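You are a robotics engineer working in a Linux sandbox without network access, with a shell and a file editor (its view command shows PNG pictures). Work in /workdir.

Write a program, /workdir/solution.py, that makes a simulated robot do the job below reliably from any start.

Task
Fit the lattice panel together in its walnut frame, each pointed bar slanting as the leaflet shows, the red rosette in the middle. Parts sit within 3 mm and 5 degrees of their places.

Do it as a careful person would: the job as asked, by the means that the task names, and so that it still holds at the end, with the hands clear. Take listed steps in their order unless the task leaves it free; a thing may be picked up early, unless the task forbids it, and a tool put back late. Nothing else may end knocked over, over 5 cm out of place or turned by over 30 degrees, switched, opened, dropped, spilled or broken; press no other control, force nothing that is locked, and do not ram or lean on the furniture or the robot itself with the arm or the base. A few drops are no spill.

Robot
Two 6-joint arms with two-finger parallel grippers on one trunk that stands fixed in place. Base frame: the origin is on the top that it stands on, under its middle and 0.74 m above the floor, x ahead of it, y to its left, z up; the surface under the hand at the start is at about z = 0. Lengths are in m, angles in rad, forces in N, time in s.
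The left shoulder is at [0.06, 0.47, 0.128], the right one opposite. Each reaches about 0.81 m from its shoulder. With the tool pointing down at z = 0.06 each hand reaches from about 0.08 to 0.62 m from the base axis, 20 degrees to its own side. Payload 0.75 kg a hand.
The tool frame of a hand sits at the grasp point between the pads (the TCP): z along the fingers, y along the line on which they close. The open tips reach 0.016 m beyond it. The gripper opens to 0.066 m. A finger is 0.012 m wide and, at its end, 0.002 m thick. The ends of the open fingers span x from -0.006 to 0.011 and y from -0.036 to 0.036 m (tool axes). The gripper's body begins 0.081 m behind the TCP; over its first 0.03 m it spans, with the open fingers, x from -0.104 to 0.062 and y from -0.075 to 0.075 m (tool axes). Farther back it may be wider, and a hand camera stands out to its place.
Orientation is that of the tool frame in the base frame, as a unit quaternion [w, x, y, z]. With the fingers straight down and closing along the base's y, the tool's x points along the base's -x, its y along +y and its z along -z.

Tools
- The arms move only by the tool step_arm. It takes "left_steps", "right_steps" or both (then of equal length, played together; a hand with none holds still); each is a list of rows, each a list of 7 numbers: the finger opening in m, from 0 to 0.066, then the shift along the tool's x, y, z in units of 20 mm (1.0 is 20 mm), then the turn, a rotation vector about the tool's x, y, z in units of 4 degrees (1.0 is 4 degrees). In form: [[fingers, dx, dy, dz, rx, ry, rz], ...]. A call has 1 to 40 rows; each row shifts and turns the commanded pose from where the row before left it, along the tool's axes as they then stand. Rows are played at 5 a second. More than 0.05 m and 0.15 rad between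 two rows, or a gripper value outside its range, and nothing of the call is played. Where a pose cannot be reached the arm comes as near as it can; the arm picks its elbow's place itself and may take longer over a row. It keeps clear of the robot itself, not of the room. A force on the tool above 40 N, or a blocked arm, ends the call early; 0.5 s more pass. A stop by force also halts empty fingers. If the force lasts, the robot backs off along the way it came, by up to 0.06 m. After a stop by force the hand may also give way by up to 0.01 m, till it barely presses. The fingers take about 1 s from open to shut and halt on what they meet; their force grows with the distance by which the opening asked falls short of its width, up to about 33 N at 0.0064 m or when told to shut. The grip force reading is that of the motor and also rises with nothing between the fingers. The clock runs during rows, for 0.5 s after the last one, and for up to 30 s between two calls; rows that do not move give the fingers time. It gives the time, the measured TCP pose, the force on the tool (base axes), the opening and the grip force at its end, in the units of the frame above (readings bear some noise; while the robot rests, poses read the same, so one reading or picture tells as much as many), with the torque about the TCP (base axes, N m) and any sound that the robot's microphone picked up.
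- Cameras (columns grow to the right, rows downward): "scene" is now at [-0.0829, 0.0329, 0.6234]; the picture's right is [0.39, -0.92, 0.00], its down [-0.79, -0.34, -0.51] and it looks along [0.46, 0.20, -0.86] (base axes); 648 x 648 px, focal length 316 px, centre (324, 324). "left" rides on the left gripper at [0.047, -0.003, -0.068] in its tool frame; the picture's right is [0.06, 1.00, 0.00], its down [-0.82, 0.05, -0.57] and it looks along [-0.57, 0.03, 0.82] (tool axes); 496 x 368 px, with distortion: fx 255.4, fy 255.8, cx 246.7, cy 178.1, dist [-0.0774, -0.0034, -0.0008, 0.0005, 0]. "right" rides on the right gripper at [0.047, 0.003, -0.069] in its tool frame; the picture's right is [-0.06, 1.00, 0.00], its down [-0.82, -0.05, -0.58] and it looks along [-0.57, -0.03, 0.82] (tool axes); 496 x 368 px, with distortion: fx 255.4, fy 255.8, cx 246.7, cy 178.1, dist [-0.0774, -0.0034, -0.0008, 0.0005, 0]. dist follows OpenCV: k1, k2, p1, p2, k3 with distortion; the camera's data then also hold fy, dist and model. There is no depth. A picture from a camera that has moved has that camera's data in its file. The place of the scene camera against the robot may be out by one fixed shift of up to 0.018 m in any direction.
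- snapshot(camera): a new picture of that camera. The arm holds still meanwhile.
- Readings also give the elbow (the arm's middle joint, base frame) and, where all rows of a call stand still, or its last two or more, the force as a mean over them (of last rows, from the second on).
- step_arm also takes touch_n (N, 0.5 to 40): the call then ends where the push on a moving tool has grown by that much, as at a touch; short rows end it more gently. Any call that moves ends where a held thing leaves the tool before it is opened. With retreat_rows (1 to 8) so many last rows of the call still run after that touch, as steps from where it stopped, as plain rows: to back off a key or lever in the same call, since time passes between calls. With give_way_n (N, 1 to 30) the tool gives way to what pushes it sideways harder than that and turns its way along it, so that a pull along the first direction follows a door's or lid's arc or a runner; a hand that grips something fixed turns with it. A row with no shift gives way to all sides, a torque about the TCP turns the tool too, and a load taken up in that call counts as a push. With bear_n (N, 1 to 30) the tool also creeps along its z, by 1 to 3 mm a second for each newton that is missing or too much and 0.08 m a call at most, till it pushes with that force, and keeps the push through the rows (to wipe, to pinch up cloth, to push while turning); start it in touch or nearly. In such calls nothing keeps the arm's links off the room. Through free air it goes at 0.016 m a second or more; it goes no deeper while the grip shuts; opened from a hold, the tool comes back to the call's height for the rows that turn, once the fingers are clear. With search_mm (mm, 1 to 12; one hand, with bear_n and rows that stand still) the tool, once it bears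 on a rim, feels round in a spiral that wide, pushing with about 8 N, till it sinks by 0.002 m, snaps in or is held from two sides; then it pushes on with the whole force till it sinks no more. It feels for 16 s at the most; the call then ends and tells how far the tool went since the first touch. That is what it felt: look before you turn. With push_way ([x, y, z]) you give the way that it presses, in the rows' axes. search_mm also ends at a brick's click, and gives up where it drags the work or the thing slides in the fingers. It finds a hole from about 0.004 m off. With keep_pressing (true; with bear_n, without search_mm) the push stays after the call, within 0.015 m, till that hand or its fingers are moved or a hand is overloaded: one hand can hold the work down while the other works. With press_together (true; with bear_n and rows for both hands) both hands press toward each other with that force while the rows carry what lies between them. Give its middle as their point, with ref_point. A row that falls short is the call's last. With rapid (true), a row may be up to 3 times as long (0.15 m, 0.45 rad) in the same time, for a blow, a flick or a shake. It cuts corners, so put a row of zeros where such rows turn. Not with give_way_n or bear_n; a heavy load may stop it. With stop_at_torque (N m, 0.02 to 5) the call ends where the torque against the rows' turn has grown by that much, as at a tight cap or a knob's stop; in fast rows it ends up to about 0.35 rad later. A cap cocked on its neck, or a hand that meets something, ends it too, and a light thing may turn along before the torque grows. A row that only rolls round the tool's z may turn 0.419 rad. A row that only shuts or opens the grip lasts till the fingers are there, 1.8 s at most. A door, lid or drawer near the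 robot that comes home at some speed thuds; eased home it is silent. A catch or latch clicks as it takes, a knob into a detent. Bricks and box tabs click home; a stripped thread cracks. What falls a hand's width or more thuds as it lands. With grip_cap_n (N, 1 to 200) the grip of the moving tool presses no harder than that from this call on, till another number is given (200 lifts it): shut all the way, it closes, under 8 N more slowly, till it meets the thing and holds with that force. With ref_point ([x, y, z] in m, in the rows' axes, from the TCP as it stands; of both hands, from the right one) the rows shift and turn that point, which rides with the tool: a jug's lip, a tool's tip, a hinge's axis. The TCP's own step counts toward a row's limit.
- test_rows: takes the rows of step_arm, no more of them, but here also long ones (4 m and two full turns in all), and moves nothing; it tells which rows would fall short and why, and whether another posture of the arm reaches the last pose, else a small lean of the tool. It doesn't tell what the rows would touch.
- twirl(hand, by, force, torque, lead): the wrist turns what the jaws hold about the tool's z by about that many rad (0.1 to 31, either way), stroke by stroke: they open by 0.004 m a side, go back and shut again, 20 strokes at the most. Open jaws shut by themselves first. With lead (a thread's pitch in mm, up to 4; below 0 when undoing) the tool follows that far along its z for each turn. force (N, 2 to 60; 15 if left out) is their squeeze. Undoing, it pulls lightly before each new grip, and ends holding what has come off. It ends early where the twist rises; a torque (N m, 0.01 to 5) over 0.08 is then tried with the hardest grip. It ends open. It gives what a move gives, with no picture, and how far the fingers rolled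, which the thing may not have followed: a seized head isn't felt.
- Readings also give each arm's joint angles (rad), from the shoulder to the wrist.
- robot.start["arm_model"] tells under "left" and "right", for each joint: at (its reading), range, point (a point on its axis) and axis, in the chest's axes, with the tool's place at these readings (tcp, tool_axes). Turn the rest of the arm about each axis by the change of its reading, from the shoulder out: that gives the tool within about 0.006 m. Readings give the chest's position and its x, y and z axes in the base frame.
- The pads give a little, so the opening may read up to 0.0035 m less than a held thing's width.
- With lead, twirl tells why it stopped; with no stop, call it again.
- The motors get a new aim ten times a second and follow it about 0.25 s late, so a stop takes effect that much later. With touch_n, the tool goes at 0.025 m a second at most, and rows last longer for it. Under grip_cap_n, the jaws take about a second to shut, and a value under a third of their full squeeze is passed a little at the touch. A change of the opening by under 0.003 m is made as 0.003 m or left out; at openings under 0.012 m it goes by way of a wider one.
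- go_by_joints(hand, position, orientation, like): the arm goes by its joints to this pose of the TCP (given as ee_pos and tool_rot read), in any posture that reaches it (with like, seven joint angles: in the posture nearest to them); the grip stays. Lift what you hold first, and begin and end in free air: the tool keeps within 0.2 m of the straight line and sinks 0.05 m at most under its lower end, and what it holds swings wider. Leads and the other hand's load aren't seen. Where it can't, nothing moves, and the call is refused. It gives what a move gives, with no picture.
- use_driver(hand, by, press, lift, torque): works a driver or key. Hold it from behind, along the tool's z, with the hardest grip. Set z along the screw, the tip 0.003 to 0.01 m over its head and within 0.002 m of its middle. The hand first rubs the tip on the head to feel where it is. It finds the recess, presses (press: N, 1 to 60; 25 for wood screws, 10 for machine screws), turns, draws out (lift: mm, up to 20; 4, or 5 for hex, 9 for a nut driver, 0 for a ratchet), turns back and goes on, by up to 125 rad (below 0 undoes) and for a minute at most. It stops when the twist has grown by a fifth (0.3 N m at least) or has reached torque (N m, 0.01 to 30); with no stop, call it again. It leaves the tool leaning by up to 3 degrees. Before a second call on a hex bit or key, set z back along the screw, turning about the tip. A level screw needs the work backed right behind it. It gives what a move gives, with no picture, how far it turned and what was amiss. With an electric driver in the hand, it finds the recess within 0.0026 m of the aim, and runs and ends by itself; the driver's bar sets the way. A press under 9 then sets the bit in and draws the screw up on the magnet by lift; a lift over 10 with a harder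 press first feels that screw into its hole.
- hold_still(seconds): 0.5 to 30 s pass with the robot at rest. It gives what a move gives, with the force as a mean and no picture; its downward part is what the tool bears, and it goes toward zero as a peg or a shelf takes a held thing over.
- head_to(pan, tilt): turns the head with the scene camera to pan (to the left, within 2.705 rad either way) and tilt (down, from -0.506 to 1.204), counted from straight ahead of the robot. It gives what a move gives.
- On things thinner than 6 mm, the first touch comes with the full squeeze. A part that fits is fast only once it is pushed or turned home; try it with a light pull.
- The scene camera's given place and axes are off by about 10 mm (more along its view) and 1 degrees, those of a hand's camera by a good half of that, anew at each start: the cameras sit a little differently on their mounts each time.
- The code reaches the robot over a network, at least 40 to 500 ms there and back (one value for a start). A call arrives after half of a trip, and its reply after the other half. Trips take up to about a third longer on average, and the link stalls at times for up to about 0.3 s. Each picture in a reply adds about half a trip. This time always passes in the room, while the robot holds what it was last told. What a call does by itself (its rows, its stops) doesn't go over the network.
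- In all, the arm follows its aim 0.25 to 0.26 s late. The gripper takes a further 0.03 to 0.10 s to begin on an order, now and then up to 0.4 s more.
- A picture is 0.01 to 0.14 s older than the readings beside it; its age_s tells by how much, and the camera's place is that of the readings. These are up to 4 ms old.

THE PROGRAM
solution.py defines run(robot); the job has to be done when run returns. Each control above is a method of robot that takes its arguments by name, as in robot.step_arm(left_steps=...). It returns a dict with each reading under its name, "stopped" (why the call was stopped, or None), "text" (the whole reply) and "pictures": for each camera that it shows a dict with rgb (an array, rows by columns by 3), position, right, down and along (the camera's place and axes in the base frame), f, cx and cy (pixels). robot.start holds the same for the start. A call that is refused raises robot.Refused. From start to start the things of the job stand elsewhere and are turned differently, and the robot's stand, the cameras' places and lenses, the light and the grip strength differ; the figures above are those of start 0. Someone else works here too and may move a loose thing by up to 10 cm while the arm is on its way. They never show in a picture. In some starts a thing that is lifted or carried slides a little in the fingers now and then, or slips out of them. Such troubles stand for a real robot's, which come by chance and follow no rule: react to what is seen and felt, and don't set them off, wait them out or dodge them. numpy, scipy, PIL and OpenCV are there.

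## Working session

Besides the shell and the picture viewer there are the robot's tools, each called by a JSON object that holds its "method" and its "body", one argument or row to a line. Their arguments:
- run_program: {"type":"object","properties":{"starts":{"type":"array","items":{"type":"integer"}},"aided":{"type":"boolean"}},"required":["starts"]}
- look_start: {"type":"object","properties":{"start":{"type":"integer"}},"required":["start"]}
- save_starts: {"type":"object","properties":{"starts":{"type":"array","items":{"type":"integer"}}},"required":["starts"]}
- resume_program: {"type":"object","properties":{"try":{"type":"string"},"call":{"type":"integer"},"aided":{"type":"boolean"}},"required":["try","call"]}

Start 0 reads:
time: 0.0
left_ee_pos: [0.3407, 0.4195, 0.2893]
left_tool_rot: [-0.009, -0.001, 1.0, 0.002]
left_wrist_force: [0.7, -0.8, -0.3]
left_ft_torque: [0.01, 0.01, -0.02]
left_gripper_width: 0.0661
left_grasp_force: 0.0
left_joint angles: [0.178, -0.215, 0.0, 1.6, 0.0, 1.775, 0.178]
left_elbow: [0.0541, 0.471, 0.4341]
right_ee_pos: [0.3949, -0.4692, 0.202]
right_tool_rot: [-0.009, 0.001, 1.0, -0.001]
right_wrist_force: [0.0, 0.6, 0.1]
right_ft_torque: [-0.02, 0.01, 0.03]
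right_gripper_width: 0.0661
right_grasp_force: 0.0
right_joint angles: [0.003, -0.065, 0.0, 1.733, -0.002, 1.492, 0.003]
right_elbow: [0.0999, -0.47, 0.4311]
chest position: [-0.0001, 0.0001, 0.1279]
chest axes: [[1.0, 0.0, 0.0], [0.0, 1.0, 0.0], [0.0, 0.0, 1.0]]
head pan, tilt: [0.403, 1.042]
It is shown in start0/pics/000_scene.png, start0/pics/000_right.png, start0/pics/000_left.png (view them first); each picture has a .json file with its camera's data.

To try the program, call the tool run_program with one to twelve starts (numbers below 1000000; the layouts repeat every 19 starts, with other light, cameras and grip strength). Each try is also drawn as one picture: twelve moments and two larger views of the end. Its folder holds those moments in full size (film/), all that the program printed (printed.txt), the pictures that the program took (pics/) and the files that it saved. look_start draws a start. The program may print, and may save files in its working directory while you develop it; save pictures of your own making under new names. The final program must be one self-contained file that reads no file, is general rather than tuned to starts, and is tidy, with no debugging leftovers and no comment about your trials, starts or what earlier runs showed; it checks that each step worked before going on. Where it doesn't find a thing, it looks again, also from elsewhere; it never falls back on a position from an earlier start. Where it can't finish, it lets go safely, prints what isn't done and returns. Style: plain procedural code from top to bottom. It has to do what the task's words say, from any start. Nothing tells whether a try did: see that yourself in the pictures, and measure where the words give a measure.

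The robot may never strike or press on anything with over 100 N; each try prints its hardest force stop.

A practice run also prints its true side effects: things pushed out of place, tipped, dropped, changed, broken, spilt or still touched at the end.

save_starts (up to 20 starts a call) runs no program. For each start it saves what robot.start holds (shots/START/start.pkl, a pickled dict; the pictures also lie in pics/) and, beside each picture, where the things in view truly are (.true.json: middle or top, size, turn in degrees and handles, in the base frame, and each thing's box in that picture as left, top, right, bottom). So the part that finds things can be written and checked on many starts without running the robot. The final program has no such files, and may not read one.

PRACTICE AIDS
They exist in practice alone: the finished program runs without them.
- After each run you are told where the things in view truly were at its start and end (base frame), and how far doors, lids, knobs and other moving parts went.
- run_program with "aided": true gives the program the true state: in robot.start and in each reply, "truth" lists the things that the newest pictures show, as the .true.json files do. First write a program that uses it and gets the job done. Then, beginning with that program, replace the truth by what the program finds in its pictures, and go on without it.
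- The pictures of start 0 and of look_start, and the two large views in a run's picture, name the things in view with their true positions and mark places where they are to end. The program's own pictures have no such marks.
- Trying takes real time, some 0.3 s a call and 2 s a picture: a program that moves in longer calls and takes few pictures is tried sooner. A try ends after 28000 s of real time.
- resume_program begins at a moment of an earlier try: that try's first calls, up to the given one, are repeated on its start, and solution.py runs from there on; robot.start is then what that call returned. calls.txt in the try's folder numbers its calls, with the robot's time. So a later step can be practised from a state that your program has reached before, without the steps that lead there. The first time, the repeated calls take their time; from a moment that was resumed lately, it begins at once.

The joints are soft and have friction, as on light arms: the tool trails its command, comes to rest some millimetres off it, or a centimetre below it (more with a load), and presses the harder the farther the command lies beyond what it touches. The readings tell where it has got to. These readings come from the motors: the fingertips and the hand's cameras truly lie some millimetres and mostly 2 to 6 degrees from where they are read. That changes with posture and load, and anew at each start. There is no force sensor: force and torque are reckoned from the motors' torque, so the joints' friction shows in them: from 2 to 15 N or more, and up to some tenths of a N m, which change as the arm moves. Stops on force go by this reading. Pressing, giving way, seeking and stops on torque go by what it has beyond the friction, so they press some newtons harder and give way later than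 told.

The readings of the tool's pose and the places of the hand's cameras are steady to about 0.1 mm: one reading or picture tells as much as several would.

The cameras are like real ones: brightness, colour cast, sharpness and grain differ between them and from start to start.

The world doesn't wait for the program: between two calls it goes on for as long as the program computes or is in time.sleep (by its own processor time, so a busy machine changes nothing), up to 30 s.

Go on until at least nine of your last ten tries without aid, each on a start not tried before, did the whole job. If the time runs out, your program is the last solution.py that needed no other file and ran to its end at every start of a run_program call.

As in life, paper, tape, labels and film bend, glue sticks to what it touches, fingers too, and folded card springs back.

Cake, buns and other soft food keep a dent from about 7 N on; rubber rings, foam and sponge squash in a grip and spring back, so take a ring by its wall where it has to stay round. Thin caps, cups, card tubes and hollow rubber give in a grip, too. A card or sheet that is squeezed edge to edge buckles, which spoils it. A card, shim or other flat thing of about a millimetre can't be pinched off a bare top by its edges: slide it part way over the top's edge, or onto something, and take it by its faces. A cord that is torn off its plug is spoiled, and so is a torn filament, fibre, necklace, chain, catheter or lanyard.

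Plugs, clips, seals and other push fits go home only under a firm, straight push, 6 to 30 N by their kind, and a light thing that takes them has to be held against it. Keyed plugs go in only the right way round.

```bash
cd /workdir; ls -laR . | head -50; cat start0/pics/*.json; nproc; python3 --version
```

```text
.:
total 16
drwxr-xr-x  4 agent agent 4096 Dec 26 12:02 .
drwxr-xr-x 22 root  root  4096 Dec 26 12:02 ..
drwxr-xr-x  2 agent agent 4096 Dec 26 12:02 pics
drwxr-xr-x  3 agent agent 4096 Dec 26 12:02 start0

./pics:
total 8
drwxr-xr-x 2 agent agent 4096 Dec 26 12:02 .
drwxr-xr-x 4 agent agent 4096 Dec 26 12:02 ..

./start0:
total 12
drwxr-xr-x 3 agent agent 4096 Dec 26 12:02 .
drwxr-xr-x 4 agent agent 4096 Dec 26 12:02 ..
drwxr-xr-x 2 agent agent 4096 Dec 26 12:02 pics

./start0/pics:
total 980
drwxr-xr-x 2 agent agent   4096 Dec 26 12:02 .
drwxr-xr-x 3 agent agent   4096 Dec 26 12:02 ..
-rw-r--r-- 1 agent agent    277 Jan  1  1970 000_left.json
-rw-r--r-- 1 agent agent 225246 Jan  1  1970 000_left.png
-rw-r--r-- 1 agent agent    278 Jan  1  1970 000_right.json
-rw-r--r-- 1 agent agent 217838 Jan  1  1970 000_right.png
-rw-r--r-- 1 agent agent    199 Jan  1  1970 000_scene.json
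-rw-r--r-- 1 agent agent 532971 Jan  1  1970 000_scene.png
{"position": [0.2951, 0.4165, 0.3577], "right": [-0.0624, 0.998, 0.0058], "down": [0.8271, 0.0484, 0.5599], "along": [0.5586, 0.0397, -0.8285], "f": 255.4, "cx": 246.7, "cy": 178.1, "fy": 255.8, "dist": [-0.0774, -0.0034, -0.0008, 0.0005, 0], "model": "radial", "age_s": 0.024}{"position": [0.3484, -0.467, 0.2714], "right": [0.0597, 0.9982, -0.0022], "down": [0.8276, -0.0481, 0.5593], "along": [0.5582, -0.0352, -0.829], "f": 255.4, "cx": 246.7, "cy": 178.1, "fy": 255.8, "dist": [-0.0774, -0.0034, -0.0008, 0.0005, 0], "model": "radial", "age_s": 0.03}{"position": [-0.0829, 0.0329, 0.6234], "right": [0.3924, -0.9198, 0.0], "down": [-0.7938, -0.3387, -0.5051], "along": [0.4646, 0.1982, -0.8631], "f": 316.4, "cx": 324.0, "cy": 324.0, "age_s": 0.029}2
Python 3.13.15
```

View /workdir/start0/pics/000_scene.png

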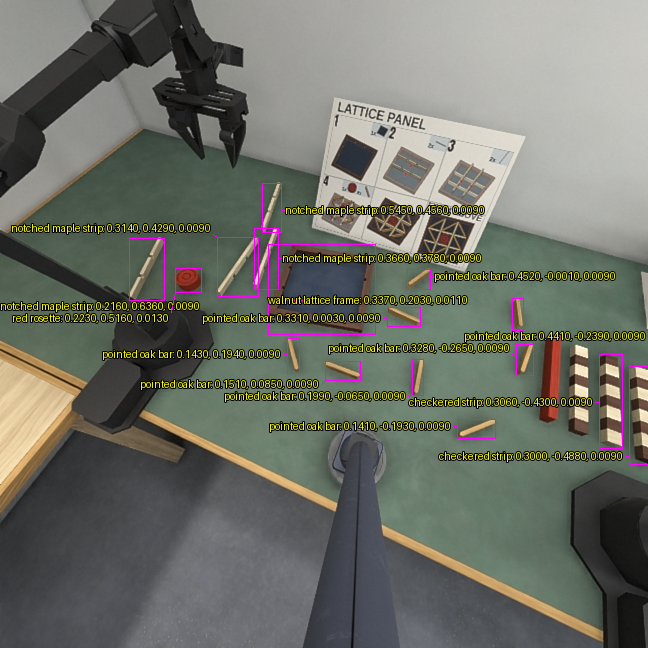

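View /workdir/start0/pics/000_right.png

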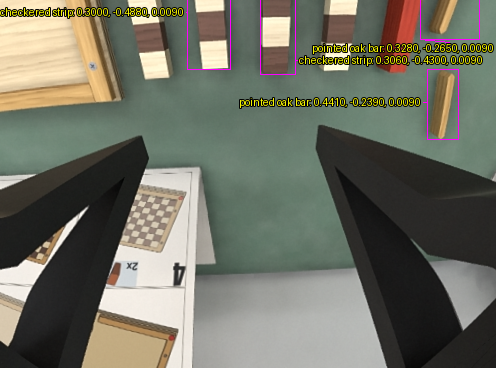

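View /workdir/start0/pics/000_left.png

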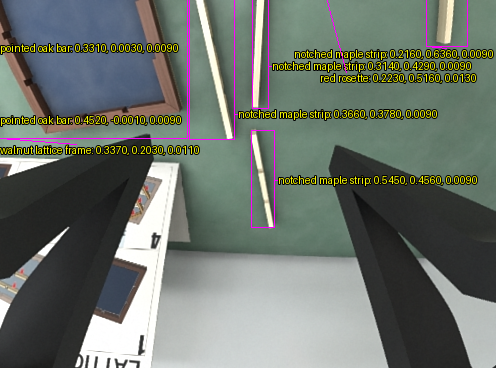

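{"method": "save_starts", "body": {
  "starts": [0,1,2,3,4,5,6,7,8,9,10,11,12,13,14,15,16,17,18]
}}

```text
shots/0: start.pkl, pics/000_scene.true.json, pics/000_right.true.json, pics/000_left.true.json
shots/1: start.pkl, pics/000_scene.true.json, pics/000_right.true.json, pics/000_left.true.json
shots/2: start.pkl, pics/000_scene.true.json, pics/000_right.true.json, pics/000_left.true.json
shots/3: start.pkl, pics/000_scene.true.json, pics/000_right.true.json, pics/000_left.true.json
shots/4: start.pkl, pics/000_scene.true.json, pics/000_right.true.json, pics/000_left.true.json
shots/5: start.pkl, pics/000_scene.true.json, pics/000_right.true.json, pics/000_left.true.json
shots/6: start.pkl, pics/000_scene.true.json, pics/000_right.true.json, pics/000_left.true.json
shots/7: start.pkl, pics/000_scene.true.json, pics/000_right.true.json, pics/000_left.true.json
shots/8: start.pkl, pics/000_scene.true.json, pics/000_right.true.json, pics/000_left.true.json
shots/9: start.pkl, pics/000_scene.true.json, pics/000_right.true.json, pics/000_left.true.json
shots/10: start.pkl, pics/000_scene.true.json, pics/000_right.true.json, pics/000_left.true.json
shots/11: start.pkl, pics/000_scene.true.json, pics/000_right.true.json, pics/000_left.true.json
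shots/12: start.pkl, pics/000_scene.true.json, pics/000_right.true.json, pics/000_left.true.json
shots/13: start.pkl, pics/000_scene.true.json, pics/000_right.true.json, pics/000_left.true.json
shots/14: start.pkl, pics/000_scene.true.json, pics/000_right.true.json, pics/000_left.true.json
shots/15: start.pkl, pics/000_scene.true.json, pics/000_right.true.json, pics/000_left.true.json
shots/16: start.pkl, pics/000_scene.true.json, pics/000_right.true.json, pics/000_left.true.json
shots/17: start.pkl, pics/000_scene.true.json, pics/000_right.true.json, pics/000_left.true.json
shots/18: start.pkl, pics/000_scene.true.json, pics/000_right.true.json, pics/000_left.true.json
```

```bash
cd /workdir; ls shots/0 shots/0/pics; cat shots/0/pics/000_scene.true.json; python3 -c "
import pickle,numpy as np
d=pickle.load(open('shots/0/start.pkl','rb'))
for k,v in d.items():
    if k=='pictures':
        for c,p in v.items(): print(c,{a:(b if a!='rgb' else b.shape) for a,b in p.items()})
    else: print(k,':',v)
"
```

```text
shots/0:
pics
start.pkl

shots/0/pics:
000_left.json
000_left.png
000_left.true.json
000_right.json
000_right.png
000_right.true.json
000_scene.json
000_scene.png
000_scene.true.json
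{"time_s": 0.0, "things": [{"name": "walnut lattice frame", "centre": [0.337, 0.203, 0.011], "size": [0.216, 0.216, 0.022], "yaw": 101.0, "tilt": 0, "foot_top_z": [0.0, 0.022], "box": [268, 244, 375, 334]}, {"name": "notched maple strip", "centre": [0.216, 0.636, 0.009], "size": [0.193, 0.008, 0.018], "yaw": -163.0, "tilt": 0, "foot_top_z": [0.0, 0.018], "box": [129, 238, 164, 300]}, {"name": "notched maple strip", "centre": [0.366, 0.378, 0.009], "size": [0.193, 0.008, 0.018], "yaw": 13.0, "tilt": 180, "foot_top_z": [0.0, 0.018], "box": [254, 228, 278, 289]}, {"name": "notched maple strip", "centre": [0.545, 0.456, 0.009], "size": [0.193, 0.008, 0.018], "yaw": 14.0, "tilt": 0, "foot_top_z": [0.0, 0.018], "box": [262, 183, 281, 232]}, {"name": "notched maple strip", "centre": [0.314, 0.429, 0.009], "size": [0.193, 0.008, 0.018], "yaw": 2.0, "tilt": 180, "foot_top_z": [0.0, 0.018], "box": [217, 237, 258, 296]}, {"name": "pointed oak bar", "centre": [0.141, -0.193, 0.009], "size": [0.078, 0.008, 0.018], "yaw": 133.0, "tilt": 0, "foot_top_z": [0.0, 0.018], "box": [457, 419, 495, 438]}, {"name": "pointed oak bar", "centre": [0.151, 0.085, 0.009], "size": [0.078, 0.008, 0.018], "yaw": -89.0, "tilt": 0, "foot_top_z": [0.0, 0.018], "box": [325, 361, 360, 380]}, {"name": "pointed oak bar", "centre": [0.199, -0.065, 0.009], "size": [0.078, 0.008, 0.018], "yaw": 5.0, "tilt": 0, "foot_top_z": [0.0, 0.018], "box": [412, 359, 423, 395]}, {"name": "pointed oak bar", "centre": [0.328, -0.265, 0.009], "size": [0.078, 0.008, 0.018], "yaw": 171.0, "tilt": 0, "foot_top_z": [0.0, 0.018], "box": [516, 344, 533, 375]}, {"name": "pointed oak bar", "centre": [0.143, 0.194, 0.009], "size": [0.078, 0.008, 0.018], "yaw": -141.0, "tilt": 0, "foot_top_z": [0.0, 0.018], "box": [287, 338, 299, 373]},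 {"name": "pointed oak bar", "centre": [0.331, 0.003, 0.009], "size": [0.078, 0.008, 0.018], "yaw": 83.0, "tilt": 0, "foot_top_z": [0.0, 0.018], "box": [387, 307, 420, 326]}, {"name": "pointed oak bar", "centre": [0.441, -0.239, 0.009], "size": [0.078, 0.008, 0.018], "yaw": -169.0, "tilt": 0, "foot_top_z": [0.0, 0.018], "box": [512, 298, 523, 330]}, {"name": "pointed oak bar", "centre": [0.452, -0.001, 0.009], "size": [0.078, 0.008, 0.018], "yaw": -28.0, "tilt": 0, "foot_top_z": [0.0, 0.018], "box": [407, 269, 430, 289]}, {"name": "red rosette", "centre": [0.223, 0.516, 0.013], "size": [0.055, 0.055, 0.026], "yaw": -49.0, "tilt": 0, "foot_top_z": [0.0, 0.026], "box": [175, 268, 201, 292]}, {"name": "checkered strip", "centre": [0.306, -0.43, 0.009], "size": [0.024, 0.192, 0.018], "yaw": 90.0, "tilt": 0, "foot_top_z": [0.0, 0.018], "box": [599, 354, 622, 448]}, {"name": "checkered strip", "centre": [0.3, -0.488, 0.009], "size": [0.024, 0.192, 0.018], "yaw": -90.0, "tilt": 0, "foot_top_z": [0.0, 0.018], "box": [629, 366, 648, 464]}]}stopped : None
text : time: 0.0
left_ee_pos: [0.3407, 0.4195, 0.2893]
left_tool_rot: [-0.009, -0.001, 1.0, 0.002]
left_wrist_force: [0.7, -0.8, -0.3]
left_ft_torque: [0.01, 0.01, -0.02]
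left_gripper_width: 0.0661
left_grasp_force: 0.0
left_joint angles: [0.178, -0.215, 0.0, 1.6, 0.0, 1.775, 0.178]
left_elbow: [0.0541, 0.471, 0.4341]
right_ee_pos: [0.3949, -0.4692, 0.202]
right_tool_rot: [-0.009, 0.001, 1.0, -0.001]
right_wrist_force: [0.0, 0.6, 0.1]
right_ft_torque: [-0.02, 0.01, 0.03]
right_gripper_width: 0.0661
right_grasp_force: 0.0
right_joint angles: [0.003, -0.065, 0.0, 1.733, -0.002, 1.492, 0.003]
right_elbow: [0.0999, -0.47, 0.4311]
chest position: [-0.0001, 0.0001, 0.1279]
chest axes: [[1.0, 0.0, 0.0], [0.0, 1.0, 0.0], [0.0, 0.0, 1.0]]
head pan, tilt: [0.403, 1.042]
time : 0.0
left_ee_pos : [0.3407, 0.4195, 0.2893]
left_tool_rot : [-0.009, -0.001, 1.0, 0.002]
left_wrist_force : [0.7, -0.8, -0.3]
left_ft_torque : [0.01, 0.01, -0.02]
left_gripper_width : 0.0661
left_grasp_force : 0.0
left_joint angles : [0.178, -0.215, 0.0, 1.6, 0.0, 1.775, 0.178]
left_elbow : [0.0541, 0.471, 0.4341]
right_ee_pos : [0.3949, -0.4692, 0.202]
right_tool_rot : [-0.009, 0.001, 1.0, -0.001]
right_wrist_force : [0.0, 0.6, 0.1]
right_ft_torque : [-0.02, 0.01, 0.03]
right_gripper_width : 0.0661
right_grasp_force : 0.0
right_joint angles : [0.003, -0.065, 0.0, 1.733, -0.002, 1.492, 0.003]
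right_elbow : [0.0999, -0.47, 0.4311]
chest position : [-0.0001, 0.0001, 0.1279]
chest axes : [[1.0, 0.0, 0.0], [0.0, 1.0, 0.0], [0.0, 0.0, 1.0]]
head pan, tilt : [0.403, 1.042]
scene {'position': array([-0.0829,  0.0329,  0.6234]), 'right': array([ 0.3924, -0.9198,  0.    ]), 'down': array([-0.7938, -0.3387, -0.5051]), 'along': array([ 0.4646,  0.1982, -0.8631]), 'f': 316.4, 'cx': 324.0, 'cy': 324.0, 'age_s': 0.029, 'rgb': (648, 648, 3)}
right {'position': array([ 0.3484, -0.467 ,  0.2714]), 'right': array([ 0.0597,  0.9982, -0.0022]), 'down': array([ 0.8276, -0.0481,  0.5593]), 'along': array([ 0.5582, -0.0352, -0.829 ]), 'f': 255.4, 'cx': 246.7, 'cy': 178.1, 'fy': 255.8, 'dist': array([-0.0774, -0.0034, -0.0008,  0.0005,  0.    ]), 'model': 'radial', 'age_s': 0.03, 'rgb': (368, 496, 3)}
left {'position': array([0.2951, 0.4165, 0.3577]), 'right': array([-0.0624,  0.998 ,  0.0058]), 'down': array([0.8271, 0.0484, 0.5599]), 'along': array([ 0.5586,  0.0397, -0.8285]), 'f': 255.4, 'cx': 246.7, 'cy': 178.1, 'fy': 255.8, 'dist': array([-0.0774, -0.0034, -0.0008,  0.0005,  0.    ]), 'model': 'radial', 'age_s': 0.024, 'rgb': (368, 496, 3)}
arm_model : {'left': {'at': [0.17802, -0.2152, 0.0, 1.60134, -0.00035, 1.775, 0.17837], 'range': [[-3.05433, 3.05433], [-1.81514, 1.22173], [0.0, 0.0], [0.03491, 3.10669], [-3.05433, 3.05433], [-1.8326, 2.19911], [-3.05433, 3.05433]], 'point': [[0.06, 0.47, -0.048], [0.06, 0.47, 0.0], [0.06, 0.47, 0.0], [0.0542, 0.471, 0.3058], [0.2477, 0.4362, 0.3426], [0.3445, 0.4188, 0.3609], [0.3424, 0.4192, 0.2562]], 'axis': [[0.0, 0.0, -1.0], [0.177, 0.9842, 0.0], [0.0, 0.0, 0.0], [0.177, 0.9842, 0.0], [-0.9675, 0.174, -0.1836], [0.177, 0.9842, 0.0003], [0.0191, -0.0037, 0.9998]], 'slides': [False, False, False, False, False, False, False], 'tcp': [0.3407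, 0.4196, 0.1612], 'tool_axes': [[-0.9998, -0.0014, 0.0183], [-0.0013, 1.0, 0.0037], [-0.0183, 0.0037, -0.9998]]}, 'right': {'at': [0.00332, -0.06388, 0.0, 1.73329, -0.00175, 1.49208, 0.00401], 'range': [[-3.05433, 3.05433], [-1.81514, 1.22173], [0.0, 0.0], [0.03491, 3.10669], [-3.05433, 3.05433], [-1.8326, 2.19911], [-3.05433, 3.05433]], 'point': [[0.06, -0.47, -0.048], [0.06, -0.47, 0.0], [0.06, -0.47, 0.0], [0.1003, -0.4699, 0.3032], [0.2993, -0.4692, 0.2836], [0.3988, -0.4689, 0.2737], [0.3967, -0.4691, 0.169]], 'axis': [[0.0, 0.0, 1.0], [-0.0034, 1.0, 0.0], [0.0, 0.0, 0.0], [-0.0034, 1.0, 0.0], [0.9951, 0.0034, -0.0983], [-0.0036, 1.0, -0.0018], [-0.0198, -0.0019, -0.9998]], 'slides': [False, False, False, False, False, False, False], 'tcp': [0.3949, -0.4692, 0.074], 'tool_axes': [[-0.9998, 0.0012, 0.019], [0.0012, 1.0, -0.0019], [-0.019, -0.0019, -0.9998]]}}
```

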